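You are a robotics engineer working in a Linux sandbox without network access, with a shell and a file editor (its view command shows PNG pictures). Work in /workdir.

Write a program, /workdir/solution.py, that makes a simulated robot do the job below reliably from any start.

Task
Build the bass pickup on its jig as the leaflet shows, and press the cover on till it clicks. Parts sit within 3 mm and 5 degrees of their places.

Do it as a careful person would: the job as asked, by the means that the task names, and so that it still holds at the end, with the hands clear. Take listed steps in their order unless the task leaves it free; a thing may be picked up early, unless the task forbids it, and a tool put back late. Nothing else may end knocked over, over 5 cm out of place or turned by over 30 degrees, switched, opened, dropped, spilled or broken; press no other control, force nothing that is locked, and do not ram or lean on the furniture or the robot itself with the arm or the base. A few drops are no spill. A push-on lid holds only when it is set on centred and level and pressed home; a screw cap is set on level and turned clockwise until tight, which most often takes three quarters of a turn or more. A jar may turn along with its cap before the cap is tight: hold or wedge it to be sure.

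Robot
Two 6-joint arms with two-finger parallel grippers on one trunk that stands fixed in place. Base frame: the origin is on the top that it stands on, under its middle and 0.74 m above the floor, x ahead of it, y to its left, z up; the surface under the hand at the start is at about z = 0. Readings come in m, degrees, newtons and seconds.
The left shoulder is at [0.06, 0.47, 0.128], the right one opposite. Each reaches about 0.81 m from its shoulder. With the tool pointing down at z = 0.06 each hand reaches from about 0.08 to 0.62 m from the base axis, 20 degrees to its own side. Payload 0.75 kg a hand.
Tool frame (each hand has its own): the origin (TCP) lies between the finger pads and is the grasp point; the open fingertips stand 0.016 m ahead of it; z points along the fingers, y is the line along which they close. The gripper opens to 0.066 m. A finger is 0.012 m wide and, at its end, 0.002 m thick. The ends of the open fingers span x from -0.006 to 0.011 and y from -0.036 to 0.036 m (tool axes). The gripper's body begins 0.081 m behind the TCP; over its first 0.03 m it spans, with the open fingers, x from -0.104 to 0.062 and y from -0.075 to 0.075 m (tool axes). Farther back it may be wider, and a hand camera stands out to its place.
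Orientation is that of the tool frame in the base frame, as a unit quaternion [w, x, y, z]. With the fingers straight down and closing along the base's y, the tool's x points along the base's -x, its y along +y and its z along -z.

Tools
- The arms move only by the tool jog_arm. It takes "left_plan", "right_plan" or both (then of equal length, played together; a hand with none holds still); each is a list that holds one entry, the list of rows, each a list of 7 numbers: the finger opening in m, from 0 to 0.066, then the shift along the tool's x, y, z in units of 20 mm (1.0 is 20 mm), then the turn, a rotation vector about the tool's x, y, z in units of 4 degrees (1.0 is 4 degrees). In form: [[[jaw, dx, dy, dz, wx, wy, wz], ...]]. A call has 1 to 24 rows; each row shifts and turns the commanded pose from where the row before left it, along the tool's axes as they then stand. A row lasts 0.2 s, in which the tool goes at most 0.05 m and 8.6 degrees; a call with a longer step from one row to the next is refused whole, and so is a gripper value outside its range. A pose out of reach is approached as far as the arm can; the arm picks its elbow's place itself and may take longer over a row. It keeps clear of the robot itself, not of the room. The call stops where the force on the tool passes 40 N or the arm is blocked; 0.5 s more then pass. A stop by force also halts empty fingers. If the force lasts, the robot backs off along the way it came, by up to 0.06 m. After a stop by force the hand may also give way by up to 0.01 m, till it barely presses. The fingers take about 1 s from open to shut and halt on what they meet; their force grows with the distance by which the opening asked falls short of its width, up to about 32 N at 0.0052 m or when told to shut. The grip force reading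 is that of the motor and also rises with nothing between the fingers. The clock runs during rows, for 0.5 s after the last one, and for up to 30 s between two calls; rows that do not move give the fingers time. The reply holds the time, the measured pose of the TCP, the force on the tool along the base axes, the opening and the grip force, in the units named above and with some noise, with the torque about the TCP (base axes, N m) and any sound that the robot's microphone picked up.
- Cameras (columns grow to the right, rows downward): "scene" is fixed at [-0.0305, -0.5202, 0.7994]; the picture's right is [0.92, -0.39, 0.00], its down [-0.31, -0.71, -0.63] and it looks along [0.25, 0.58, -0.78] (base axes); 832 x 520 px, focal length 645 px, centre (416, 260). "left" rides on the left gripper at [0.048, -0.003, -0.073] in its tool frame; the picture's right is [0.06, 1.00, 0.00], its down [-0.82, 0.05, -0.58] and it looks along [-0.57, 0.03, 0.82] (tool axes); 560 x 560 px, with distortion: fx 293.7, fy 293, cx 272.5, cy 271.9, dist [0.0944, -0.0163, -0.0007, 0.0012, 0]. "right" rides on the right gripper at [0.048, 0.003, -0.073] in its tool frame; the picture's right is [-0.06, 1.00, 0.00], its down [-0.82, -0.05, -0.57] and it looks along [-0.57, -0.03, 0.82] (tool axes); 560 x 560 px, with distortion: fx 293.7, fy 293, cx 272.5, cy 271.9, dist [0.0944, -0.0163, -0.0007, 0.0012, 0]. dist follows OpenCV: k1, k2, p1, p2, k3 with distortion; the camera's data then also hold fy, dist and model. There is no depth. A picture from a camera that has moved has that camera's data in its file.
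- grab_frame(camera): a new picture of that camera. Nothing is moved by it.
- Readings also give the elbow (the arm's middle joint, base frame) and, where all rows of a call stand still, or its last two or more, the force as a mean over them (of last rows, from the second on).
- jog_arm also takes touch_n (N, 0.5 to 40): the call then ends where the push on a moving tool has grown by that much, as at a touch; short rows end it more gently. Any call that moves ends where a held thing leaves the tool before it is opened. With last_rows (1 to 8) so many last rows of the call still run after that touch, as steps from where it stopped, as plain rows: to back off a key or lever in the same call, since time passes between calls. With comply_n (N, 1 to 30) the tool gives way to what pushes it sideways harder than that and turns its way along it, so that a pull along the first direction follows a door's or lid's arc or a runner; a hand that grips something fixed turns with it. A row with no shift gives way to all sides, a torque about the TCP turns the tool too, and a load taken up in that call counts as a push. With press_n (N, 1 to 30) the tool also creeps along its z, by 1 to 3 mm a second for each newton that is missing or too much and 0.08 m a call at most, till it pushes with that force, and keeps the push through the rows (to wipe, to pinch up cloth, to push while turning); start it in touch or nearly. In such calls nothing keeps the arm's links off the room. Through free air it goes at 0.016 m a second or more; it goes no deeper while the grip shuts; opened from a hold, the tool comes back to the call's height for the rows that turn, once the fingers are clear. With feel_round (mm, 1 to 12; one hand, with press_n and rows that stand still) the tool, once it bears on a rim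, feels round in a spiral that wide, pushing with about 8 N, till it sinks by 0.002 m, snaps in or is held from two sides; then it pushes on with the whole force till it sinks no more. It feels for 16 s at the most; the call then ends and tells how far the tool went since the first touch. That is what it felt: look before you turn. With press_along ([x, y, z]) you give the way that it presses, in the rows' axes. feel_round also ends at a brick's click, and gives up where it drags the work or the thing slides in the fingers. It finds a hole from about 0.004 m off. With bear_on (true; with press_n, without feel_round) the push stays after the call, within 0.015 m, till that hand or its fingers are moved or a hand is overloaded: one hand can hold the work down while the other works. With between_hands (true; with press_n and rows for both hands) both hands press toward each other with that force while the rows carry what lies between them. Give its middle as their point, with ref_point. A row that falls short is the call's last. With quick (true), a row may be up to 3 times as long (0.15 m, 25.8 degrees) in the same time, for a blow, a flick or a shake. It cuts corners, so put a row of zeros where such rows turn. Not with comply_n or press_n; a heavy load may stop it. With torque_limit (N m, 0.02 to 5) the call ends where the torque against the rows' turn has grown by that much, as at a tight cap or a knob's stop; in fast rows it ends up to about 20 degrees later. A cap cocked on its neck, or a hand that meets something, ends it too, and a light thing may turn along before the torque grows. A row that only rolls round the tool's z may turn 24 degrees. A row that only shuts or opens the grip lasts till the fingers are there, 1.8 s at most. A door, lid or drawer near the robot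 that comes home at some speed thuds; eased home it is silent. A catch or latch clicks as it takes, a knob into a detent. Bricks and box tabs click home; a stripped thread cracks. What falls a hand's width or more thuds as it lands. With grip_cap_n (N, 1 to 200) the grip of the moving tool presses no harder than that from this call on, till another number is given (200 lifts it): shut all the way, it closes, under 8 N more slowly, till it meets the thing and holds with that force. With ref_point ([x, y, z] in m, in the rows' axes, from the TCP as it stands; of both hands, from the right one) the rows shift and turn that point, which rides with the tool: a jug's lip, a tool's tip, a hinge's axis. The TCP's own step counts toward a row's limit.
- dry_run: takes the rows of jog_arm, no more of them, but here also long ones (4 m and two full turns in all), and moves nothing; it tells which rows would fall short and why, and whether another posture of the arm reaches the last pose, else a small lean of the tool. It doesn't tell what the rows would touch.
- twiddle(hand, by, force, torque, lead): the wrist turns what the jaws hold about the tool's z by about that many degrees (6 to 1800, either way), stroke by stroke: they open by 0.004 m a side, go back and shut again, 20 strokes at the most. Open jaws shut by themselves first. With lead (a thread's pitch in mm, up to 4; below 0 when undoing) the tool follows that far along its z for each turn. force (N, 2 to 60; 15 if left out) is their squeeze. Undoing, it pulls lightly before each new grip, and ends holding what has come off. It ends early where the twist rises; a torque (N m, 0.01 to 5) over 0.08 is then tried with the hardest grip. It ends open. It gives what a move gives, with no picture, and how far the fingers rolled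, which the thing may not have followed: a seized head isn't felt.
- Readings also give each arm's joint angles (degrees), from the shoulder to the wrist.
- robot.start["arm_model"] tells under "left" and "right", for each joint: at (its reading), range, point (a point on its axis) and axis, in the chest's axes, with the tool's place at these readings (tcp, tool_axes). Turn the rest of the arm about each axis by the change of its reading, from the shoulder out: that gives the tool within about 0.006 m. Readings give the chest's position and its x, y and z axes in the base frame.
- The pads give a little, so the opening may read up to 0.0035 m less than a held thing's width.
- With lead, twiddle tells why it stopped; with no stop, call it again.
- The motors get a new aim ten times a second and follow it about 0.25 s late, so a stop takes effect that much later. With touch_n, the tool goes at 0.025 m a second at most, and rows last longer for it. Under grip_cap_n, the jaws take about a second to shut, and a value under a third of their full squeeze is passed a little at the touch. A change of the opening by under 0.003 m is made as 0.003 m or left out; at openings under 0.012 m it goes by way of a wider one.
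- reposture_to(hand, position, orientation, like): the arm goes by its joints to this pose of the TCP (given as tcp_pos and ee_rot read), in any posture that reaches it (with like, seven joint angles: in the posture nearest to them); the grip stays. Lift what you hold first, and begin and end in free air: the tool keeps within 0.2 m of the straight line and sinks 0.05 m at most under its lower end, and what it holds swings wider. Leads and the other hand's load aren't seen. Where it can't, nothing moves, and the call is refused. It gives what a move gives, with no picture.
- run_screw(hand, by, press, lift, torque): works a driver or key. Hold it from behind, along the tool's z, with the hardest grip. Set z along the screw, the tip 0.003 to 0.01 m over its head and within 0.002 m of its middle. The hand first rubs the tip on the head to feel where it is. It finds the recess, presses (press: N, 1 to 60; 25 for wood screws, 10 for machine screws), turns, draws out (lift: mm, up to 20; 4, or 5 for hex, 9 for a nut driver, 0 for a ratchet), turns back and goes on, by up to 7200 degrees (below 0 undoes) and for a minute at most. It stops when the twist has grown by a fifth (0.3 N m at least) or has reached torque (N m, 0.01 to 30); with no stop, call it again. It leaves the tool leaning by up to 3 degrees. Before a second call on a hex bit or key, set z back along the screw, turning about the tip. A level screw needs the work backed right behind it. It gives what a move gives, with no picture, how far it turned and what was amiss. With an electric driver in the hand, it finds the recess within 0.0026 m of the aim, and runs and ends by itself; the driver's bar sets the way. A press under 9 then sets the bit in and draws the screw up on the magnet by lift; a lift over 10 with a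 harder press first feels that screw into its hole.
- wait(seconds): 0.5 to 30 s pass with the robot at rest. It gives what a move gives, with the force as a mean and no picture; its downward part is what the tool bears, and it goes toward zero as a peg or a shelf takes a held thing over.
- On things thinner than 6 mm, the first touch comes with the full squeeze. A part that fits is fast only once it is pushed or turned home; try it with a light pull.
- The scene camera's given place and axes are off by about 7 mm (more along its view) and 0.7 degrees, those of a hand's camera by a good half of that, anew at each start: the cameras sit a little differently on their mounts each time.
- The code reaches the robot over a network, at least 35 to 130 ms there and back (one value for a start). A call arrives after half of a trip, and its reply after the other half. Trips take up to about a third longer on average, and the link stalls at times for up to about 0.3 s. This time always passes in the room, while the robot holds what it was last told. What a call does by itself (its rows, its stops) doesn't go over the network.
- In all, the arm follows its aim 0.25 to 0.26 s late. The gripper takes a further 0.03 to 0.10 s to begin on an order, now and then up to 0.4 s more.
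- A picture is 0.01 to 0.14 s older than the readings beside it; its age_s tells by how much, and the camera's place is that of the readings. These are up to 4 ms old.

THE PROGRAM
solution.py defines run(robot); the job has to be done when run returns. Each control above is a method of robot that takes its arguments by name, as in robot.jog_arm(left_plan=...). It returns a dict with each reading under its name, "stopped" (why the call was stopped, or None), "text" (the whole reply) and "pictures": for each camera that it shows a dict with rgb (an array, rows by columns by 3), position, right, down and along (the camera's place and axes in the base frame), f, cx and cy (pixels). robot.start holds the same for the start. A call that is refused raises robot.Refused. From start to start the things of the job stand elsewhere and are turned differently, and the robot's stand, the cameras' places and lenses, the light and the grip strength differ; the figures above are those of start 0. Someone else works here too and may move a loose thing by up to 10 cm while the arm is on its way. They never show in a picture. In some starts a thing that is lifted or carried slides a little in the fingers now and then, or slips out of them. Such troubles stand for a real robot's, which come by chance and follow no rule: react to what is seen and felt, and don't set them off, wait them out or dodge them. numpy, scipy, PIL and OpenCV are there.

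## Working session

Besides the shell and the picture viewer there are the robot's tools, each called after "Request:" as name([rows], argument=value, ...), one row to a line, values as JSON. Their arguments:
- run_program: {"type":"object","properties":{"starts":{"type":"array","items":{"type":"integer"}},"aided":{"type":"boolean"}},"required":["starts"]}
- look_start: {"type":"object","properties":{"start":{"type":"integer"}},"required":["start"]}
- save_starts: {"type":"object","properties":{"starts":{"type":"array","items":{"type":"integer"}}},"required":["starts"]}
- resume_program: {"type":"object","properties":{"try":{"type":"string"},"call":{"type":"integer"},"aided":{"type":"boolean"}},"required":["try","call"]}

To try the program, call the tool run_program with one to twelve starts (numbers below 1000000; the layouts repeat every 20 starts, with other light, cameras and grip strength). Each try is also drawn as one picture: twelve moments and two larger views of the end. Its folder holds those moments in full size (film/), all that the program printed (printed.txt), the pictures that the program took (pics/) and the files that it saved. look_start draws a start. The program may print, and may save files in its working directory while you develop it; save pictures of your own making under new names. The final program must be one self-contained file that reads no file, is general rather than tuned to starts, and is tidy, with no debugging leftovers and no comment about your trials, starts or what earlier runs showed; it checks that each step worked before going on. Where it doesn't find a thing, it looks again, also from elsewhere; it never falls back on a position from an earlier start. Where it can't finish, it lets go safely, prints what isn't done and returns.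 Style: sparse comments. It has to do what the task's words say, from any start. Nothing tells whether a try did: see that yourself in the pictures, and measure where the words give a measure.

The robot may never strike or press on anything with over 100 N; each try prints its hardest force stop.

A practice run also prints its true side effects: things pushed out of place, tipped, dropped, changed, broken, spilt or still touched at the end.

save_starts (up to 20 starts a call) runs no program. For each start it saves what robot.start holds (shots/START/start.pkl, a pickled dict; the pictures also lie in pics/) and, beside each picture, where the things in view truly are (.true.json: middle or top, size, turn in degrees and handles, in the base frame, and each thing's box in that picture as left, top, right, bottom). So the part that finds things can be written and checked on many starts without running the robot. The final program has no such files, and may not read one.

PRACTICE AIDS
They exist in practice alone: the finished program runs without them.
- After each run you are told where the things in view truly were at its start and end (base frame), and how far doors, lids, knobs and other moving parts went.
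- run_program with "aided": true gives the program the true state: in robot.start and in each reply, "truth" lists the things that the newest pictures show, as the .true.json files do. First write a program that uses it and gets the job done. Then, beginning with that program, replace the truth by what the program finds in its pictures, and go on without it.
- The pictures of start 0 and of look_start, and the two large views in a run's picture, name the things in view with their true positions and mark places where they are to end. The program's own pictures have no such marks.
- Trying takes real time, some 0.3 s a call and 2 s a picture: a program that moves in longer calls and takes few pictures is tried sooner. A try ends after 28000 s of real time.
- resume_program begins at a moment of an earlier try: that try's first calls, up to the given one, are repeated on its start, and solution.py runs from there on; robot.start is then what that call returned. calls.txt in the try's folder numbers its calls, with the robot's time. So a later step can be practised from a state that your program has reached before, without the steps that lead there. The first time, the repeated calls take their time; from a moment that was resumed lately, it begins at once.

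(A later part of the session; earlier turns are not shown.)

```bash
cd /workdir/dev; sed -n 205,385p s_job.py
```

```text
        raise Trouble("the jig was not found")

    def survey(self, arm, targets, distance=150):
        views = []
        for x, y, twist in targets:
            T = viewpoint(arm, self.room(), (x, y, BOARD_TOP), distance, twist)[1]
            if T is not None:
                self.go(arm, T, 66)
                views.append(self.look(arm, 4))
        return views

    def take_stock(self, views, levels, low=(-230, -420), high=(300, 350)):
        """Adds the parts that these views show to the list."""
        for kind, place in RESTS.items():
            if all(part.kind != kind for part in self.parts):
                part = Part(kind, pose(place))
                if self.confirm(views, part, 10.0):
                    self.parts.append(part)
        for seat in self.undone() if len(levels) > 2 else ():
            part, over = Part(seat.kind, seat.T), best_views(views, seat.centre)
            missing = sum(other.kind == seat.kind for other in self.parts) < COUNTS[seat.kind]
            if missing and seat.kind != "magnet" and len(over) > 1 and self.inspect(over, part, seat) and part.score > 0.62:
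                self.parts.append(part)
        trunk = pose(np.r_[self.trunk, 0])
        levels += (COIL_TOP,) * any(seat.kind == "pole" for seat in self.undone()[:1])
        scenery = [(self.leaflet, *LEAFLET.boxes[0])] + [(trunk @ T, *box) for T, *box in SCENERY]
        for part in sorted(detect(views, self.parts, scenery, low, high, levels), key=lambda part: -part.score):
            if part.score > 0.6 or sum(other.kind == part.kind for other in self.parts) < COUNTS[part.kind]:
                # What has tipped off the board's edge has its top facing away from the board
                part.lay(part.flipped if not part.upright and part.T[:2, 2] @ (part.centre[:2] - [25, 0]) < 0 else part.T)
                self.parts = [other for other in self.parts if other.kind != "pole" or not overlap(other, part)] + [part]
        if all(part.kind != "magnet" for part in self.parts):
            self.parts += find_magnet(views, self.parts, scenery, low, high)
        log("STOCK", [(p.kind, np.round(p.centre).astype(int).tolist(), "" if p.upright else "lying", round(float(p.score), 2)) for p in self.loose()])  #DBG

    def confirm(self, views, part, reach=6.0):
        """Measures a part where it is thought to be, and tells whether it is there."""
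        found = measure(views, part, blockers(self.parts, part), reach)
        seen = Part(part.kind, found.T)
        log("  see", part.kind, found.score, found.count, gap(found.T, part.T) * DEG)  #DBG
        if found.score < LEAST.get(part.shape, 0.5) or found.score < 0.65 and not colour_fits(best_views(views, seen.centre), seen):
            return False
        part.lay(found.T)
        part.score = found.score
        return True

    def search(self, round_about=None):
        """Looks for missing parts near a point, or everywhere from new places."""
        shift = np.random.default_rng(len(self.shunned) + self.troubles).uniform(-30, 30, 3)
        if round_about is None:
            views = []
            for arm in sorted(self.arms, key=lambda arm: arm.parked):
                outskirts = np.array(OUTSKIRTS) * [1, np.sign(arm.chain.shoulder[1]), 1]
                views += self.survey(arm, np.vstack([SURVEY[arm.side], outskirts]) + shift)
            self.parts = [part for part in self.parts if part not in self.loose() or self.confirm(views, part)]
            self.take_stock(views, LEVELS, (-280, -480), (340, 450))
        else:
            x, y = round_about[:2]
            arm = min(self.arms, key=lambda arm: arm.parked + viewpoint(arm, self.room(), (x, y, BOARD_TOP), 150)[0])
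            views = self.survey(arm, [(x + dx, y + dy, shift[2]) for dx, dy in ((0, 0), (50, 50), (-50, 50), (-50, -50), (50, -50))])
            self.take_stock(views, LEVELS, (x - 140, y - 140), (x + 140, y + 140))

    # ---- handling a part

    def take(self, part, plan, goals):
        """Grips and lifts a part, unless a closer look shows that the plan no longer suits it."""
        arm, planned = plan.arm, part.T
        for height in (HOVER, min(bite(part.T @ inv(plan.hold), part) + 5, 20)):
            self.go(arm, raised(part.T @ inv(plan.hold), height), 66 if height == HOVER else None)
            if not self.confirm([self.look(arm)], part, 12.0 if height == HOVER else 8.0):
                raise Lost(part)
            if np.linalg.norm(gap(part.T, planned) * [1, 1, 1, 45, 45, 45]) > (10 if part.shape is LYING_POLE else 4):
                return False
            if height == HOVER:
                arm.grip(plan.opening)
        for _ in range(4):
            tool, home = part.T @ inv(plan.hold), part.T
            arm.move(tool, mm=6)
            arm.settle(tool, 1.4, 0.9, 5)
            arm.grip(0)
            miss = apply(inv(arm.pose), apply(tool, TIP)) - TIP
            tilt = rotvec(arm.pose[:3, :3].T @ tool[:3, :3])[1]
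            log("  grip", part.kind, arm.width, miss)  #DBG
            if not -3.8 < arm.width - 2 * part.stance()[1][0] < 2.5:
                raise Lost(part)
            self.held, self.grasped, self.home = part, None, home
            self.hold = pose(TIP + miss * [1, 0, 1], turn([0, tilt, 0])) @ pose(-TIP) @ plan.hold
            self.watch(arm)
            if (bite(arm.pose, part) > 2 or part.kind == "baseplate") and self.way_down(arm, goals)[0] is not None:
                arm.move(raised(tool, 8), mm=6, rest=0, free=False)
                return True
            arm.grip(plan.opening)
            self.held = None
            part.lay(nudge(home, gap(part.T, home) * FLAT))
        raise Trouble("the %s could not be gripped well" % part.kind)

    def holding(self, arm):
        return self.held is not None and arm.width > 2 * self.held.stance()[1][0] - 4.5

    def watch(self, arm):
        """Looks at the held part and measures how it sits in the fingers, where it may slide down or swing."""
        part, view = self.held, self.look(arm)
        if not self.holding(arm):
            raise Trouble("the %s slipped out" % part.kind)
        bare, shape, tool, others = copy.copy(view), part.shape, arm.pose, blockers(self.parts, part)[1:]
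        if part.kind == "pole":
            bare.free, shape = view.whole, WHOLE_POLE
        fresh, pads = self.grasped is None, apply(tool, TIP - 3 * UP)
        before = tool @ (self.hold if fresh else self.grasped)

        def attempt(slide, swing):
            T = raised(pose(pads) @ pose(R=turn(tool[:3, 1] * np.radians(swing))) @ pose(-pads) @ before, -slide)
            loose = np.array([np.r_[UP * (0.2 if fresh else 2), 0, 0, 0], np.r_[cross(tool[:3, 1], T[:3, 3] - pads), tool[:3, 1]] * 0.04])
            cov = np.linalg.inv(turned(spread([1 if fresh else 0.2, 0.4, 0.2], [1.5, 0.5, 1]), tool[:3, :3]))
            return fit(bare, shape, T, np.linalg.inv(cov + loose.T @ loose), 6, others)

        best = first = attempt(0, 0)
        for swings, good, margin in (((0,), 0.85, 0.05), ((-9, 9, -20, 20), 0.58 if part.kind == "pole" else 0.72, 0.1)):
            if best.score < good and not fresh:
                fits = [attempt(slide, swing) for slide in (0, 3, 6, 9, -3, -6) for swing in swings]
                fits = [found for found in fits if 2 * found.count > first.count and bite(tool, Part(part.kind, found.T)) > 0]
                found = max(fits + [best], key=lambda found: found.score)
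                best = found if found.score > best.score + margin else best
        log("  held", part.kind, first.score, best.score, best.count, gap(inv(tool) @ best.T, inv(tool) @ before) * DEG)  #DBG
        note_item(view, shape, best.T)  #DBG
        if best.score > 0.45:
            self.hold, part.T = inv(tool) @ best.T, best.T
        if fresh or best is not first:
            self.grasped = self.hold
        return view

    def seat_shift(self, view, seat):
        """How the part that bears a seat stands off its own place."""
        bearers = [other for other in SEATS[:SEATS.index(seat)] if other.kind == "baseplate" or other.kind == "coil" and seat.kind == "pole"]
        if not bearers:
            return pose()
        place = min(bearers, key=lambda other: abs(other.T[0, 3] - seat.T[0, 3]))
        bearer = self.occupant(place)
        prior, others, found = spread([0.5, 0.5, 0.1], [0.1, 0.1, 0.15]), blockers(self.parts, bearer), None
        for x, y in ((0, 0), (1.4, 0), (-1.4, 0), (0, 1.4), (0, -1.4)):
            other = fit(view, bearer.shape, bearer.T, prior, 4, others, nudge(bearer.T, np.r_[x, y, 0, 0, 0, 0]))
            found = other if found is None or other.score > found.score + 0.1 else found
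            if found.score > 0.8:
                break
        note_item(view, bearer.shape, found.T)  #DBG
        d = gap(likeliest(bearer, found.T if found.score > 0.5 and found.count > 50 else bearer.T, place.T), place.T)
        if found.score > 0.7 and found.count > 120:
            bearer.T = nudge(place.T, np.clip(d * FLAT, -1, 1))
        log("  bearer", found.score, found.count, d * DEG)  #DBG
        return nudge(place.T, d * FLAT) @ inv(place.T)

    def lower(self, arm, goal, stop, enough, entry):
        """Lowers the held part toward its goal, and hops on where it catches. Tells whether it got low enough."""
        tool, steer, hop, hops = goal @ inv(self.hold), np.zeros(2), [], 0
        d, stop = gap(arm.pose @ self.hold, goal), min(stop, enough - 1.0)
        while hops < 6:
            before, level = d[2], stop - 0.6 if d[2] < stop + 5 else d[2] - 4.2
            arm.move(*hop, nudge(tool, np.r_[steer, level, 0, 0, 0]), mm=3.5 if hop else 2.5, rest=0, free=False)
            d, hop = gap(arm.pose @ self.hold, goal), []
            log("  lower", d * DEG, steer, arm.reply[arm.side + "_force"])  #DBG
            if d[2] < stop + 0.9 or d[2] < enough and before - d[2] < 0.8:
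                if d[2] - level > 2.2:
                    arm.move(raised(arm.pose, -0.8), mm=4, rest=0, free=False)
                break
            if d[2] >= enough and (before - d[2] < 0.8 or d[2] - level > 2.0):
                # Once in its hole the part shows the way
                steer, hops = (0.5 * (steer + d[:2]), hops + 0.5) if d[2] < entry - 3 else (steer - 0.35 * d[:2], hops + 1)
                hop = [nudge(tool, np.r_[steer, d[2] + 2.2, 0, 0, 0])]
        return d[2] < enough

    def way_down(self, arm, goals, preferred=None):
        """The goal that the held part can best be set on, and the height at which the fingers stop."""
        goals = [(cost + 2 * (T is not preferred), T, top + 0.7) for cost, T, top in goals]
        return landing(arm, self.room(), self.held, self.hold, goals)[1:]

    def put(self, arm, goals, seat=None):
        """Sets the held part down on a seat or a free place and lets go."""
        part, shift, goal = self.held, pose(), None
        entry, highest = ENTRY[part.kind] if seat else (4.0, 0.5)
        ends = [(0, y * (part.half[1] - 4), 0) for y in (-1, 1)] if part.upright and seat else [(0, 0, 0)]
        for attempt, (x, y, yaw) in enumerate(RETRIES):
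```

```bash
cd /workdir/dev; cat s_arm.py; cat s_kin.py; cat t8.py
```

```text
from s_cal import *
from s_shapes import *
from dbg import *  #DBG
# ---- arms

WAIST_LIMIT = np.radians(76.6)
SAG = np.radians([0, -1.7, -1.8, 0, 0, 0])
FRICTION = np.radians([0.3, 0.52, 0.33, 0.15, 0.15, 0.2])
HAND_BALLS = np.array([(-4, 34, -64, 155), (-4, -34, -64, 155), (9, 13, -8, 122), (9, -13, -8, 122)])


class Trouble(Exception):
    """A step that went wrong and may be tried again."""


def lever(p):
    """Takes a nudge about the point p to the same motion about the origin."""
    A = np.eye(6)
    A[:3, 3:] = cross(p, np.eye(3)).T
    return A


class Arm:
    """One arm with its camera. Poses are those of the tool in the board frame."""

    def __init__(self, robot, side):
        self.robot, self.side, self.chain = robot, side, Chain(robot.start, side)
        self.mount = inv(self.chain.tool) @ View(robot.start["pictures"][side]).read
        self.cal, self.offset, self.heard = Calibration(self.chain, np.zeros(3)), np.zeros(6), ""
        self.read(robot.start)
        self.lag = np.c_[SAG, FRICTION, np.zeros(6)]
        self.lag_cov = np.tile(np.diag(np.radians([0.3, 0.15, 0.1]) ** 2), (6, 1, 1))
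        self.jaw, self.command, self.synced, self.parked = 66.0, self.command_for(self.q, self.q), False, False
        self.berth = 0.0

    def read(self, reply):
        w, x, y, z = reply[self.side + "_ee_rot"]
        T = pose(np.array(reply[self.side + "_tcp_pos"]) * 1000.0, Rotation.from_quat([x, y, z, w]).as_matrix())
        rough = np.radians(reply[self.side + "_joint angles"])[self.chain.moving]
        exact = self.chain.solve(T, rough)
        self.q = rough if exact is None or np.abs(exact - rough).max() > 0.02 else exact
        self.width, self.reply = reply[self.side + "_grip_width"] * 1000.0, reply
        self.heard += str(reply.get("heard", ""))

    def call(self, control, **arguments):
        try:
            self.read(control(**arguments))
        except self.robot.Refused as refusal:
            self.command, self.synced = self.q.copy(), False
            raise Trouble("a move was refused: %s" % refusal)

    @property
    def pose(self):
        return nudge(self.cal.model(self.q)[0], self.offset)

    def joints_for(self, T):
        return self.cal.readings(nudge(T, -self.offset), self.chain.zero * [1, 1, 1, 0, 1, 0])

    def off_foot(self, T):
        """How far the hand, read at T, stays off the foot of its own arm."""
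        return (np.linalg.norm(apply(T, HAND_BALLS[:, :3]) - np.r_[self.chain.shoulder[:2], 38], axis=1) - HAND_BALLS[:, 3]).min() - self.berth

    def sync(self):
        """Makes the commanded pose known again."""
        T = self.chain.forward(self.command)
        x, y, z, w = Rotation.from_matrix(T[:3, :3]).as_quat().tolist()
        like = np.zeros(7)
        like[self.chain.moving] = np.degrees(self.command)
        self.call(self.robot.reposture_to, hand=self.side, position=(T[:3, 3] / 1000).tolist(), orientation=[w, x, y, z], like=like.tolist())
        self.synced = True
        note_move(self, "sync")  #DBG

    def send(self, commands, **options):
        """Plays joint commands, one a row. Tells whether all of them ran."""
        rows, last = [], self.chain.forward(self.command)
        for q in commands:
            T = self.chain.forward(np.r_[min(q[0], WAIST_LIMIT), q[1:]])
            step = inv(last) @ T
            rows.append([self.jaw / 1000, *(step[:3, 3] / 20).tolist(), *(np.degrees(rotvec(step[:3, :3])) / 4).tolist()])
            last = T
        for k in range(0, len(rows), 24):
            self.call(self.robot.jog_arm, **{self.side + "_plan": [rows[k:k + 24]]}, **options)
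            reply, q = self.reply, commands[min(k + 23, len(rows) - 1)]
            self.command = np.r_[min(q[0], WAIST_LIMIT), q[1:]]
            note_move(self, options)  #DBG
            if reply["stopped"] or any("out of reach" in key for key in reply):
                log("STOP", self.side, reply["stopped"], [v for k, v in reply.items() if "out of reach" in k])  #DBG
                self.command, self.synced = self.q.copy(), False
                self.berth += 5.0 * (self.off_foot(self.chain.forward(self.q)) < 30)
                return False
        return True

    def glide(self, corners, mm, rest):
        """Plays a path of joint commands in rows of at most so many mm and 7 degrees."""
        commands, last = [], self.command
        for q in corners:
            d = gap(self.chain.forward(q), self.chain.forward(last))
            n = int(max(np.linalg.norm(d[:3]) / mm, np.degrees(max(np.linalg.norm(d[3:]), np.abs(q - last).max())) / 7)) + 1
            commands += [last + (q - last) * (k + 1) / n for k in range(n)]
            last = q
        return self.send(commands + [last] * rest)

    def command_for(self, q, coming_from):
        """The command that makes the joints come to rest at q against gravity and friction."""
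        way = np.clip((q - coming_from) / np.radians(0.15), -1, 1)
        return q + (self.lag * np.c_[self.chain.load(q), way, np.ones(6)]).sum(1)

    def learn_lag(self, moved):
        """Refines sag and friction from a free move whose last stretch turned the joints so far."""
        terms = np.c_[self.chain.load(self.q), np.sign(moved), np.ones(6)]
        for j in np.flatnonzero(np.abs(moved) > np.radians(0.25)):
            h, P = terms[j], self.lag_cov[j]
            miss = self.command[j] - self.q[j] - h @ self.lag[j]
            gain = P @ h / (h @ P @ h + np.radians(0.17) ** 2)
            self.lag[j] += gain * np.clip(miss, -0.007, 0.007)
            P += np.diag([0, 0, np.radians(0.02) ** 2]) - np.outer(gain, h @ P)

    def route(self, start, end):
        """Joint readings along a way on which the wrist goes straight and the fingertips rise evenly."""
        ends = [self.chain.forward(q) for q in (start, end)]
        a, b = (np.r_[apply(T, self.chain.wrist)[:2], apply(T, TIP)[2]] for T in ends)
        n = int(max(np.linalg.norm(b - a) / 30, np.degrees(np.abs(end - start).max()) / 6.5)) + 1
        way = []
        for t in np.arange(1, n + 1) / n:
            q = start + (end - start) * t
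            R = self.chain.forward(q)[:3, :3]
            straight = self.chain.solve(pose(a + (b - a) * t - np.r_[R[:2] @ self.chain.wrist, R[2] @ TIP], R), q)
            way.append(q if straight is None else straight)
        return way

    def move(self, *poses, mm=35.0, rest=1, free=True):
        commands, last = [], self.q
        for T in poses:
            commands += commands[-1:]
            goal = self.joints_for(T)
            if goal is None:
                raise Trouble("a pose is out of reach")
            way = self.route(last, goal)
            if mm < 7:
                commands.append(self.command_for(last, 2 * last - way[0]))
            for q in way:
                commands.append(self.command_for(q, last))
                moved, last = q - last, q
        if not self.glide(commands, mm, rest):
            raise Trouble("the %s arm was stopped" % self.side)
        if free:
            self.learn_lag(moved)

    def settle(self, T, side=0.8, height=1.0, tries=6, points=(TIP,)):
        """Aims again until these points of the tool are near enough to where T has them."""
        for _ in range(tries):
            d = apply(T, points) - apply(self.pose, points)
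            log("   settle", d.ravel())  #DBG
            if np.hypot(d[:, 0], d[:, 1]).max() < side and np.abs(d[:, 2]).max() < height:
                return
            self.move(T, mm=6.0, rest=0)

    def grip(self, opening):
        self.jaw = opening
        self.send([self.command] * 2)

    def picture(self):
        view = View(self.robot.grab_frame(camera=self.side)["pictures"][self.side]); note_picture(self, view); return view  #DBG
        return View(self.robot.grab_frame(camera=self.side)["pictures"][self.side])

    def find_fingers(self, view):
        """Learns how the camera sits on its mount from the fingers' dark outline."""
        view, outline, shape, best = copy.copy(view), copy.copy(view), fingers_shape(self.width), None
        grey = view.img.max(2)
        outline.img = np.dstack([np.maximum(grey, 1.4 * np.percentile(grey[len(grey) // 2:], 25) + 5)] * 3)
        view.T = outline.T = self.mount
        ray = unit(TIP - self.mount[:3, 3])
        for depth in (0, -7, 7, -14, 14, -21, 21):
            for aside in (0, -5, 5):
                found = fit(outline, shape, pose(), spread(6, 0.3), 25, start=pose(ray * depth + [0, aside, 0]))
                found = fit(view, shape, pose(), spread(6, 0.3), 4, start=found.T)
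                best = found if best is None or found.score > best.score else best
            if best.score > 0.93:
                break
        log(self.side, "fingers", best.score, gap(inv(best.T) @ self.mount, self.mount) * DEG)  #DBG
        if best.score > 0.82:
            self.mount = inv(best.T) @ self.mount

    def mask_fingers(self, view):
        hidden, view.whole = np.zeros_like(view.free), view.free.copy()
        for side in (-1, 1):
            for points in (FINGER, KNUCKLE):
                uv = view.pixels(apply(inv(self.mount), finger(points, side, self.width)))
                cv2.fillPoly(hidden, [np.round(np.clip(uv, -5000, 5000)).astype(np.int32)], 255)
        view.free[cv2.dilate(hidden, np.ones((7, 7), np.uint8)) > 0] = 0

    def locate(self, view, blockers=(), tries=1, shape=BOARD):
        """Finds where the picture was taken from by the board's edges, and learns from it. Returns how well they match."""
        tool, cov = self.cal.predict(self.q)
        view.T, A = tool @ self.mount, lever(tool[:3, 3])
        cov = A @ cov @ A.T
        doubt = np.sqrt(np.trace(cov[3:, 3:])) * view.f
        rng, best = np.random.default_rng(0), None
        for k in range(tries):
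            start = nudge(pose(), np.linalg.cholesky(cov) @ rng.normal(size=6) * (0.7 if k else 0))
            found = fit(view, shape, pose(), np.linalg.inv(cov), np.clip(3 * doubt, 5, 25), blockers, start)
            best = found if best is None or found.score * found.count > best.score * best.count else best
        good = best.score > 0.5 and best.count > 40
        if good:
            view.T = inv(best.T) @ view.T
            self.cal.learn(self.q, inv(best.T) @ tool, A.T @ best.info @ A)
        self.offset = gap(view.T @ inv(self.mount), self.cal.model(self.q)[0])
        log("  look", self.side, view.name, round(best.score, 2), best.count, gap(view.T @ inv(self.mount), tool) * DEG)  #DBG
        note_pose(view)  #DBG
        return best.score * good

    def look(self, blockers=(), tries=1):
        view = self.picture()
        self.mask_fingers(view)
        view.located = self.locate(view, blockers, tries)
        return view
from s_geo import *
# ---- kinematics


def swing(axis, a, b):
    """Angle about the axis that takes direction a to direction b."""
    return np.arctan2(axis @ cross(a, b), a @ b - (a @ axis) * (b @ axis))


class Chain:
    """Kinematics of one arm in the base frame."""

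    def __init__(self, start, side):
        model = start["arm_model"][side]
        moving = [i for i, a in enumerate(model["axis"]) if np.any(a)]
        chest = np.array(start["chest position"])
        self.moving, self.zero = moving, np.radians(model["at"])[moving]
        self.range = np.radians(model["range"])[moving]
        self.points = (np.array(model["point"])[moving] + chest) * 1000.0
        self.axes = unit(np.array(model["axis"])[moving])
        u, _, v = np.linalg.svd(np.array(model["tool_axes"]).T)
        self.tool = pose((np.array(model["tcp"]) + chest) * 1000.0, u @ v)
        self.shoulder = self.points[1]
        self.wrist = apply(inv(self.tool), self.points[4])

    def joints(self, q):
        """Tool pose, and each joint's axis and a point on it."""
        R, t, axes, points = np.eye(3), np.zeros(3), np.empty((6, 3)), np.empty((6, 3))
        for j, (a, p, d) in enumerate(zip(self.axes, self.points, q - self.zero)):
            axes[j], points[j] = R @ a, R @ p + t
            R = R @ turn(a * d)
            t = points[j] - R @ p
        return pose(t, R) @ self.tool, axes, points

    def forward(self, q):
        return self.joints(q)[0]

    def load(self, q):
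        """Gravity's torque on each joint, up to a factor."""
        T, axes, points = self.joints(q)
        masses = ((points[2], 0.6, 2), (points[4], 0.5, 3), (apply(T, (0, 0, -105)), 0.7, 6))
        torque = np.zeros(6)
        for at, mass, carried_by in masses:
            torque[:carried_by] -= mass * (cross(at - points, UP) * axes).sum(1)[:carried_by] / 1000.0
        return torque

    def solve(self, T, near):
        """Joint angles of a tool pose, elbow up, or None where it is out of reach."""
        a, p, d = self.axes, self.points, np.zeros(6)
        reach, upper, fore = apply(T, self.wrist) - p[1], p[2] - p[1], p[4] - p[2]
        bend = (reach @ reach - upper @ upper - fore @ fore) / (2 * np.linalg.norm(upper) * np.linalg.norm(fore))
        if abs(bend) > 0.995:
            return None
        now = swing(a[2], upper, fore)
        d[2] = np.sign(now) * np.arccos(bend) - now
        d[0] = swing(a[0], upper + fore, reach)
        R = turn(a[0] * d[0])
        d[1] = swing(a[1], upper + turn(a[2] * d[2]) @ fore, R.T @ reach)
        rest = (R @ turn(a[1] * d[1]) @ turn(a[2] * d[2])).T @ T[:3, :3] @ self.tool[:3, :3].T
        last, now = rest @ a[5], swing(a[4], a[3], a[5])
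        d[4] = np.sign(now) * np.arccos(np.clip(a[3] @ last, -1, 1)) - now
        d[3] = swing(a[3], turn(a[4] * d[4]) @ a[5], last)
        rest = (turn(a[3] * d[3]) @ turn(a[4] * d[4])).T @ rest
        d[5] = swing(a[5], a[4], rest @ a[4])
        q = near + (self.zero + d - near + np.pi) % (2 * np.pi) - np.pi
        got, axes, points = self.joints(q)
        return q + np.linalg.lstsq(twists(axes, points, got[:3, 3]), gap(T, got), rcond=1e-5)[0]


def twists(axes, points, at):
    return np.vstack([cross(axes, at - points).T, axes.T])
from t1 import *
from lay import things
from s_job import *
KIND={'pickup cover':'cover','pickup baseplate':'baseplate','pickup coil':'coil','bar magnet':'magnet','pole piece':'pole'}
def fakejob(s):
    r=R(); r.start=pickle.load(open('/workdir/shots/%d/start.pkl'%s,'rb')); job=Job(r)
    T=things(s); p=[t for t in T if t['name']=='pickup baseplate'][0]; j=np.array(p['centre'])*1000-[-45,205,0]; j[2]=0
    for a in job.arms:
        a.cal=Calibration(a.chain,-j); a.cal.x[3]=np.radians(float(__import__('os').environ.get('W',0)))
    job.trunk=-j[:2]
    for t in T:
        if 'centre' not in t: continue
        c=np.array(t['centre'])*1000-j
        if 'leaf' in t['name']: job.leaflet=nudge(LEAFLET_PLACE,np.r_[c[0]-286,c[1],0,0,0,np.radians(t['yaw']+90)])
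        if t['name'] not in KIND: continue
        k=KIND[t['name']]; h=Part.SIZES[k][2]; Rm=rot('z',t['yaw']+90)
        if k in RESTS: P=Part(k,pose(RESTS[k]))
        elif t['tilt']>80 and k=='pole':
            Rm=rot('z',90 if abs(c[1])<282 else 0)@rot('x',90); P=Part(k,pose(np.r_[c[:2],4.75],Rm)@pose(-UP*h)); P.lay(P.T)
        elif t['tilt']>80: P=Part(k,pose(np.r_[c[:2],10.9],Rm@rot('y',90))@pose(-UP*h))
        else:
            if t['tilt']>3: Rm=(rot('x',t['tilt']) if c[1]<-262 else rot('y',t['tilt'] if c[0]>0 else -t['tilt']))@Rm
            else: c[2]=h+(13 if c[2]-h>6 else 0)
            P=Part(k,pose(c,Rm)@pose(-UP*h))
        job.parts.append(P)
    for x,y in eval(__import__("os").environ.get("EXTRA","[]")): job.parts.append(Part("pole",pose((x,y,0))))
    return job,j
if __name__=='__main__':
  for s in map(int,sys.argv[1:]):
    job,j=fakejob(s); print('==',s,j[:2],len(job.parts))
    for n in range(25):
        seat=next((x for x in SEATS if not job.occupant(x)),None)
        if seat is None or all(p.kind!=seat.kind for p in job.loose()): break
        t=time.time()
        try: part,plan,goals=job.choose(seat,[p for p in job.loose() if p.kind==seat.kind])
        except TypeError as e: print('   FAIL',e,[p.centre for p in job.loose() if p.kind==seat.kind],'%.1fs'%(time.time()-t)); break
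        T=part.T@inv(plan.hold); key=np.array(next(k for c,G,k in grasps(part) if np.allclose(G,T,atol=1e-4)))
        c,g,stop=landing(plan.arm,job.room(part),part,plan.hold,goals)
        line='  %-5s %s%-12s %s cost %.1f key %s open %.0f -> %s stop %.1f %.1fs'%(part.kind[:5],' ' if part.upright else '_',np.round(part.centre[:2]).astype(int),plan.arm.side[0],plan.cost,key,plan.opening,np.round(g[:3,3]).astype(int),stop,time.time()-t)
        if plan.cost>2.2 or g[2,3]<30 or time.time()-t>2: print(line)
        part.lay(g); part.staged=True
        if part.kind=='pole' and part.upright and g[2,3]<34 and abs(g[1,3])+abs(g[0,3])>45: part.T=pose(np.r_[part.centre[:2],13])
        if part.kind=='coil' and not part.upright: part.T=pose(np.r_[part.centre[:2],13],part.stance()[0][:3,:3])
        for a in job.arms: a.parked=a is not plan.arm
```

```bash
cd /workdir/dev; ./lg 39_173 s 150 | tail -40; ./lg 39_173 770 850 | cut -c1-190 | head -90
```

```text
  47.0 STOCK [('baseplate', [-45, 205, 24], '', 0.77), ('magnet', [31, 205, 23], '', 0.69), ('coil', [135, 245, 19], '', 0.98), ('coil', [131, -6, 19]
  47.0 PLAN 0 baseplate [-44.77 205.07  24.07] left 3.37 to [ 0.  0. 31.] hold [-19.61  13.39 -89.59]
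  90.2 PLAN 1 magnet [ 30.55 205.33  23.43] left 3.41 to [ 0.   0.  32.9] hold [-19.61  13.39 -89.59]
 125.3 PLAN 2 coil [130.55  -6.15  19.45] left 3.89 to [-11.53   0.    37.65] hold [-22.73  10.28 -90.21]
 158.3 PLAN 3 coil [134.63 245.22  19.29] left 3.28 to [11.53  0.   37.65] hold [-14.13   7.87 -89.96]
 166.0 TROUBLE the coil is not where it should be
 178.9 STOCK [('cover', [-105, -297, 17], '', 0.82), ('pole', [27, -98, 23], '', 0.8), ('pole', [-10, -108, 23], '', 0.78), ('pole', [11, -302, 10], '
 178.9 PLAN 3 coil [ 70.38 235.91  19.46] left 3.34 to [11.53  0.   37.65] hold [-14.13   7.87 -89.96]
 239.4   press [ 0.6  -1.58  0.53 -0.52 -0.29 -0.03] [0.1, -1.3, 5.0]
 252.3 PLAN 3 coil [11.75  0.54 45.71] left 3.35 to [11.53  0.   37.65] hold [-14.13   7.87 -89.96]
 317.2   press [-0.9  -0.29 -0.72 -0.27  0.17  0.25] [-0.6, 0.2, 3.6]
 322.8 PLAN 4 pole [ 27.18 -98.05  22.96] right 1.30 to [ 11.53 -28.5   32.9 ] hold [ 5.89  7.68 74.84]
 362.1 PLAN 5 pole [  -9.94 -108.1    23.02] right 1.43 to [11.53 -9.5  32.9 ] hold [ 10.6    4.39 134.66]
 396.0 PLAN 6 pole [   2.11 -265.57   22.69] right 1.59 to [11.53  9.5  32.9 ] hold [-4.71 -8.16 59.87]
 437.0 PLAN 7 pole [  11.03 -302.16    9.94] right 1.81 to [11.53 28.5  32.9 ] hold [-4.71 -8.16 59.87]
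 499.2 PLAN 8 pole [ -76.87 -118.52   23.01] right 2.90 to [-11.53 -28.5   32.9 ] hold [ 35.15   9.42 146.39]
 531.4 PLAN 9 pole [-70.08 -63.45  23.05] right 3.07 to [-11.53  -9.5   32.9 ] hold [ 35.15   9.42 146.39]
 559.1 PLAN 10 pole [ -77.87 -182.49   23.03] right 2.82 to [-11.53   9.5   32.9 ] hold [ 31.67  13.12 131.93]
 654.9 STOCK [('cover', [-105, -297, 18], '', 0.83), ('pole', [-126, 123, 10], '', 0.78)]
 654.9 PLAN 11 pole [-126.02  123.31    9.89] left 4.72 to [-11.53  28.5   32.9 ] hold [ -51.17    6.74 -157.5 ]
 719.9 PLAN 12 cover [-104.6  -296.98   17.66] right 7.84 to [ 0.   0.  32.9] hold [35.18  8.81 91.5 ]
 857.4   before release False [-0.03  4.77  9.11  0.48 -0.08 -0.56] [8.75 9.47]
 886.8   before release False [-0.26  1.89 15.8   0.6  -0.21 -0.05] [15.36 16.25]
 920.0   before release False [ 1.64  0.66 14.51  0.44  0.02 -0.23] [14.18 14.84]
 949.6 TROUBLE the cover would not go in
 974.2 PLAN 12 cover [-108.36 -295.77   17.2 ] right 8.57 to [ 0.   0.  32.9] hold [31.3  12.74 90.62]
 981.5 PLAN 12 cover [-104.93 -293.5    17.58] right 5.73 to [ 0.   0.  32.9] hold [25.07 18.91 88.98]
1035.5    reply: [('heard', 'snap')]
1035.5   press [ 0.22  0.45 -0.31  1.39  0.23  0.07] [-2.1, -10.3, 29.7]
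1045.7 REAL 1313 {'reposture_to': 3, 'jog_arm': 917, 'grab_frame': 208} cpu 128
 771.6   lower [ 0.11  2.34 11.46  0.65  0.11 -0.22] [0.19 0.68] [-0.5, -1.2, 6.1]
 774.8   lower [ 0.68  3.22 11.16  0.55  0.22 -0.34] [0.15 1.51] [-0.7, -3.9, 9.3]
 778.5   lower [ 0.94  4.51 10.03  0.51  0.07 -0.46] [0.42 2.36] [0.9, -3.0, 10.2]
 781.9   lower [ 0.64  4.45  8.91  0.35  0.07 -0.44] [0.68 3.44] [0.3, -3.9, 7.3]
 783.6   lower [ 0.75  4.78  9.    0.22  0.03 -0.26] [0.68 3.44] [-2.2, -4.4, 5.2]
 784.8   held cover 0.27 0.27 264 [ 0.02  0.02  0.21 -0.22  0.5   1.03]
 784.8   before release True [ 0.55  5.17  8.9   0.24 -0.01 -0.1 ] [8.72 9.08]
 788.5   held cover 0.28 0.28 263 [-0.02 -0.52  0.08 -0.8   0.26  1.32]
 788.5   bearer 0.79 54 [ 0.17  0.43  0.02 -0.02 -0.01 -0.14]
 794.7   lower [-0.16  0.74 16.13  0.32  0.07 -0.13] [0. 0.] [-0.3, -0.1, 3.0]
 795.9   lower [ 0.61  1.84 15.31  0.53 -0.13 -0.38] [0. 0.] [1.3, -0.6, 6.5]
 799.2   lower [ 1.14  0.78 11.47  0.29 -0.23 -0.28] [-0.21 -0.64] [1.3, -1.0, 3.4]
 800.4   lower [ 0.69  1.19 10.81  0.51 -0.08 -0.53] [-0.21 -0.64] [0.6, -1.0, 5.0]
 803.9   lower [ 0.82  1.86 10.04  0.49  0.08 -0.15] [0.24 0.28] [0.7, -2.0, 7.9]
 807.3   lower [ 0.54  2.29  9.93  0.54  0.04 -0.34] [0.53 1.07] [0.9, -1.9, 8.8]
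 810.6   lower [ 0.59  3.66  9.22  0.2   0.22 -0.41] [0.53 1.68] [0.1, -2.3, 6.0]
 814.0   lower [ 0.75  3.96  8.4   0.25 -0.01 -0.14] [0.56 2.67] [-0.1, -2.6, 5.8]
 815.5   lower [ 0.58  4.44  8.03  0.36  0.23 -0.43] [0.56 2.67] [0.9, -0.5, 7.4]
 816.7   held cover 0.28 0.28 264 [ 0.26  0.09 -0.34 -0.04  0.89 -0.15]
 816.7   before release True [ 0.65  4.78  8.26  0.44  0.34 -0.5 ] [7.93 8.58]
 820.5   held cover 0.28 0.28 263 [ 0.3   0.15 -0.35 -0.18  1.   -0.19]
 820.5   bearer 0.77 46 [ 0.27 -0.29  0.    0.    0.   -0.17]
 827.1   lower [-0.34  0.08 16.52  0.23 -0.08  0.07] [0. 0.] [-0.1, 0.2, 1.8]
 828.4   lower [-0.46  0.66 15.53  0.4  -0.04 -0.03] [0. 0.] [-1.1, -5.5, 7.2]
 831.8   lower [ 0.35  2.43 15.16  0.78 -0.05 -0.34] [ 0.16 -0.23] [-0.3, -2.3, 6.8]
 835.4   lower [ 0.46  1.77 14.94  0.56 -0.   -0.55] [ 0.04 -1.08] [0.8, -0.6, 4.9]
 839.0   lower [ 0.59 -0.21 14.11  0.38 -0.16 -0.22] [-0.12 -1.7 ] [0.6, 0.7, 3.2]
 842.3   lower [ 0.4   0.7  10.63  0.23  0.19 -0.62] [ 0.24 -0.96] [-0.8, -1.6, 1.9]
 843.7   lower [ 0.74  1.63 10.14  0.54  0.04 -0.7 ] [ 0.24 -0.96] [0.3, -0.7, 5.3]
 847.0   lower [ 0.42  1.73  9.83  0.36  0.07 -0.42] [0.49 0.33] [-0.8, -3.4, 6.2]
```

```bash
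cd /workdir/dev; ./lg 39_173 719 770 settle | cut -c1-190; ./lg 39_173 949 1010 "settle" | cut -c1-170; cat rv.py | head -50
```

```text
 719.9   look left v151 0.96 337 [-0.01  0.16 -0.1  -0.   -0.04 -0.04]
 719.9   inspect coil 0.95 334 [-0.1   0.59  0.44 -0.49 -0.83  0.26] [0.95 0.95 0.95]
 719.9   inspect coil 0.88 333 [-0.28  0.29  0.19 -0.39 -0.28  0.25] [0.88 0.88 0.88]
 719.9   inspect pole 0.78 88 [-0.59 -0.62 -0.94 -0.55  0.55 -0.18] [0.78 0.77 0.5  0.52 0.51 0.48 0.3 ]
 719.9   inspect pole 0.76 88 [-0.37 -0.39 -0.81 -0.63 -0.13 -0.24] [0.76 0.76 0.47 0.39 0.44 0.49 0.49]
 719.9   inspect pole 0.71 88 [-0.46  0.45 -0.32  0.45 -0.33 -0.04] [0.71 0.73 0.73 0.46 0.48 0.55 0.56]
 719.9   inspect pole 0.72 88 [-0.4   1.04  0.25  0.91 -0.38  0.17] [0.72 0.73 0.7  0.67 0.43 0.22 0.24]
 719.9   inspect pole 0.73 88 [ 0.08  0.21 -0.1   1.22 -0.57  0.17] [0.73 0.66 0.68 0.6  0.6  0.6  0.47]
 719.9   inspect pole 0.73 88 [ 0.29  0.13  0.73 -0.42 -0.18  0.18] [0.73 0.74 0.75 0.59 0.61 0.63 0.62]
 719.9   inspect pole 0.70 88 [-0.15 -0.55  0.09 -1.53 -0.34  0.07] [0.7  0.7  0.69 0.55 0.57 0.57 0.57]
 719.9   inspect pole 0.78 88 [-0.57  0.67  0.22 -0.64 -0.07  0.16] [0.78 0.8  0.78 0.52 0.44 0.37 0.36]
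 719.9 PLAN 12 cover [-104.6  -296.98   17.66] right 7.84 to [ 0.   0.  32.9] hold [35.18  8.81 91.5 ]
 741.4   look right v152 0.78 18 [ 0.  0.  0. -0. -0.  0.]
 741.4   see cover 0.89 270 [ 0.24  0.46 -0.33  0.32  0.28 -0.28]
 743.6   look right v153 0.67 23 [ 0.  0.  0. -0.  0. -0.]
 743.6   see cover 0.83 294 [-0.54 -0.09 -0.13 -0.17  0.26 -0.07]
 748.5   grip cover 50.90 [-0.82  0.33 -0.26]
 748.5   look right v154 0.43 21 [ 0.  0.  0.  0. -0.  0.]
 748.5   held cover 0.24 0.24 265 [ 0.66 -0.72 -0.04  1.15 -0.06  1.04]
 757.5   look right v155 0.43 74 [ 0. -0.  0. -0.  0.  0.]
 757.5   held cover 0.21 0.26 268 [ 1.51 -0.38  2.49 -2.56  0.87  0.03]
 759.2   look right v156 0.45 71 [ 0. -0.  0. -0.  0.  0.]
 759.2   held cover 0.22 0.32 253 [-2.23  1.09 -6.2   1.39  7.98  0.37]
 759.2   bearer 0.82 47 [ 0.27 -0.29  0.    0.    0.   -0.17]
 764.0   lower [ 0.53 -0.02 14.27  0.08 -0.2  -0.04] [0. 0.] [-1.1, 1.0, 2.6]
 765.2   lower [ 0.16  0.63 13.02  0.4  -0.01 -0.13] [0. 0.] [-0.6, 0.6, 4.1]
 768.5   lower [ 0.31  1.05 11.66  0.65  0.11 -0.22] [0.08 0.31] [1.3, -2.2, 7.5]
 949.6 TROUBLE the cover would not go in
 949.6   look right v168 0.48 66 [ 0. -0.  0.  0. -0. -0.]
 949.6   held cover 0.26 0.26 264 [ 0.63  0.01 -0.14  0.11 -0.64 -0.21]
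 958.8   look right v169 0.49 21 [ 0.  0.  0. -0.  0.  0.]
 958.8   held cover 0.24 0.24 264 [ 0.21  0.16  0.11 -1.81 -1.28  1.01]
 960.6   look right v170 0.43 20 [ 0.  0.  0.  0. -0.  0.]
 960.6   held cover 0.22 0.22 263 [ 0.25 -0.1  -0.22 -1.32 -0.98  0.88]
 967.2   lower [-3.36  1.   -0.31 -0.22  0.19 -0.12] [0. 0.] [-0.7, 1.0, 1.5]
 968.6   lower [-3.54  0.87 -2.3  -0.3   0.45  0.11] [0. 0.] [-1.1, -1.3, 10.2]
 968.6   look right v171 0.44 23 [0. 0. 0. 0. 0. 0.]
 968.6   held cover 0.22 0.22 263 [ 0.02 -0.44  0.45  0.57  1.12  1.37]
 968.6   before release True [-3.54  0.87 -2.3  -0.3   0.45  0.11] [-2.3]
 974.2 PLAN 12 cover [-108.36 -295.77   17.2 ] right 8.57 to [ 0.   0.  32.9] hold [31.3  12.74 90.62]
 981.5   look right v172 0.69 28 [ 0.  0.  0. -0. -0. -0.]
 981.5   see cover 0.91 280 [ 3.58  2.02  0.35 -1.97 -2.13  6.96]
 981.5 PLAN 12 cover [-104.93 -293.5    17.58] right 5.73 to [ 0.   0.  32.9] hold [25.07 18.91 88.98]
 987.1   look right v173 0.82 32 [ 0.  0.  0.  0. -0.  0.]
 987.1   see cover 0.91 294 [-0.31 -0.19 -0.19 -0.29  0.11 -0.04]
 989.6   look right v174 0.69 31 [ 0.  0.  0. -0. -0. -0.]
 989.6   see cover 0.84 295 [ 0.15 -0.15  0.29  0.15 -0.02 -0.  ]
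 997.7   grip cover 50.20 [ 0.39  1.23 -0.29]
 997.7   look right v175 0.59 34 [ 0.  0.  0. -0.  0.  0.]
 997.7   held cover 0.79 0.79 268 [ 0.1  -0.32  0.16 -0.39  0.27  0.39]
1004.9   look right v176 0.81 181 [0.19 0.14 0.16 0.08 0.07 0.05]
1004.9   held cover 0.83 0.83 268 [-0.02  0.03  0.19 -0.05 -0.06  0.  ]
1006.3   look right v177 0.59 234 [0.2  0.11 0.34 0.08 0.03 0.02]
1006.3   held cover 0.82 0.82 268 [-0.04  0.05  0.18 -0.1  -0.08  0.03]
1006.3   bearer 0.78 75 [ 0.16  0.78 -0.02  0.01 -0.06  0.02]
"""view loader for db.pkl"""
from s_arm import *
import s_shapes as SH, glob, sys
from sheet import sheet
from vis import draw, rectify
def rundir(n):
    n=str(n).split('_'); return sorted(glob.glob('/workdir/runs/%03d_start%s'%(int(n[0]),n[1] if n[1:] else '*')))[0]
def loaddb(n): return pickle.load(open(rundir(n)+'/db.pkl','rb'))
def view(d,i):
    n=d['views'][i]; v=View(dict(rgb=cv2.imdecode(n['jpg'],1),f=n['f'],cx=n['c'][0],cy=n['c'][1],right=[1,0,0],down=[0,1,0],along=[0,0,1],position=[0,0,0]))
    if n['T'] is not None: v.T=n['T']; v.free=cv2.imdecode(n['free'],0)
    v.n=n; v.name='v%d'%i; v.mount=n['mount']; return v
def show(d,ids,cols=3,S=1,crop=None,over=True,out='/workdir/dev/a.png'):
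    ims=[]
    for i in ids:
        v=view(d,i); im=draw(v,[(getattr(SH,k),T) for k,T in v.n['items']] if over else [],S)
        if crop: im=im[int(crop[2]*S):int(crop[3]*S),int(crop[0]*S):int(crop[1]*S)]
        ims.append(im)
    sheet(ims,out,cols,labels=list(ids))
if __name__=='__main__':
    a=sys.argv; o=dict(x.split('=') for x in a[2:] if '=' in x)
    show(loaddb(a[1]),[int(x) for x in a[2:] if '=' not in x],int(o.get('c',3)),float(o.get('s',1)),eval(o.get('crop','None')),int(o.get('o',1)))
```

```bash
cd /workdir/dev; python rv.py 39_173 152 153 154 155 156 175 c=3 s=1
```

```text
(no output)
```

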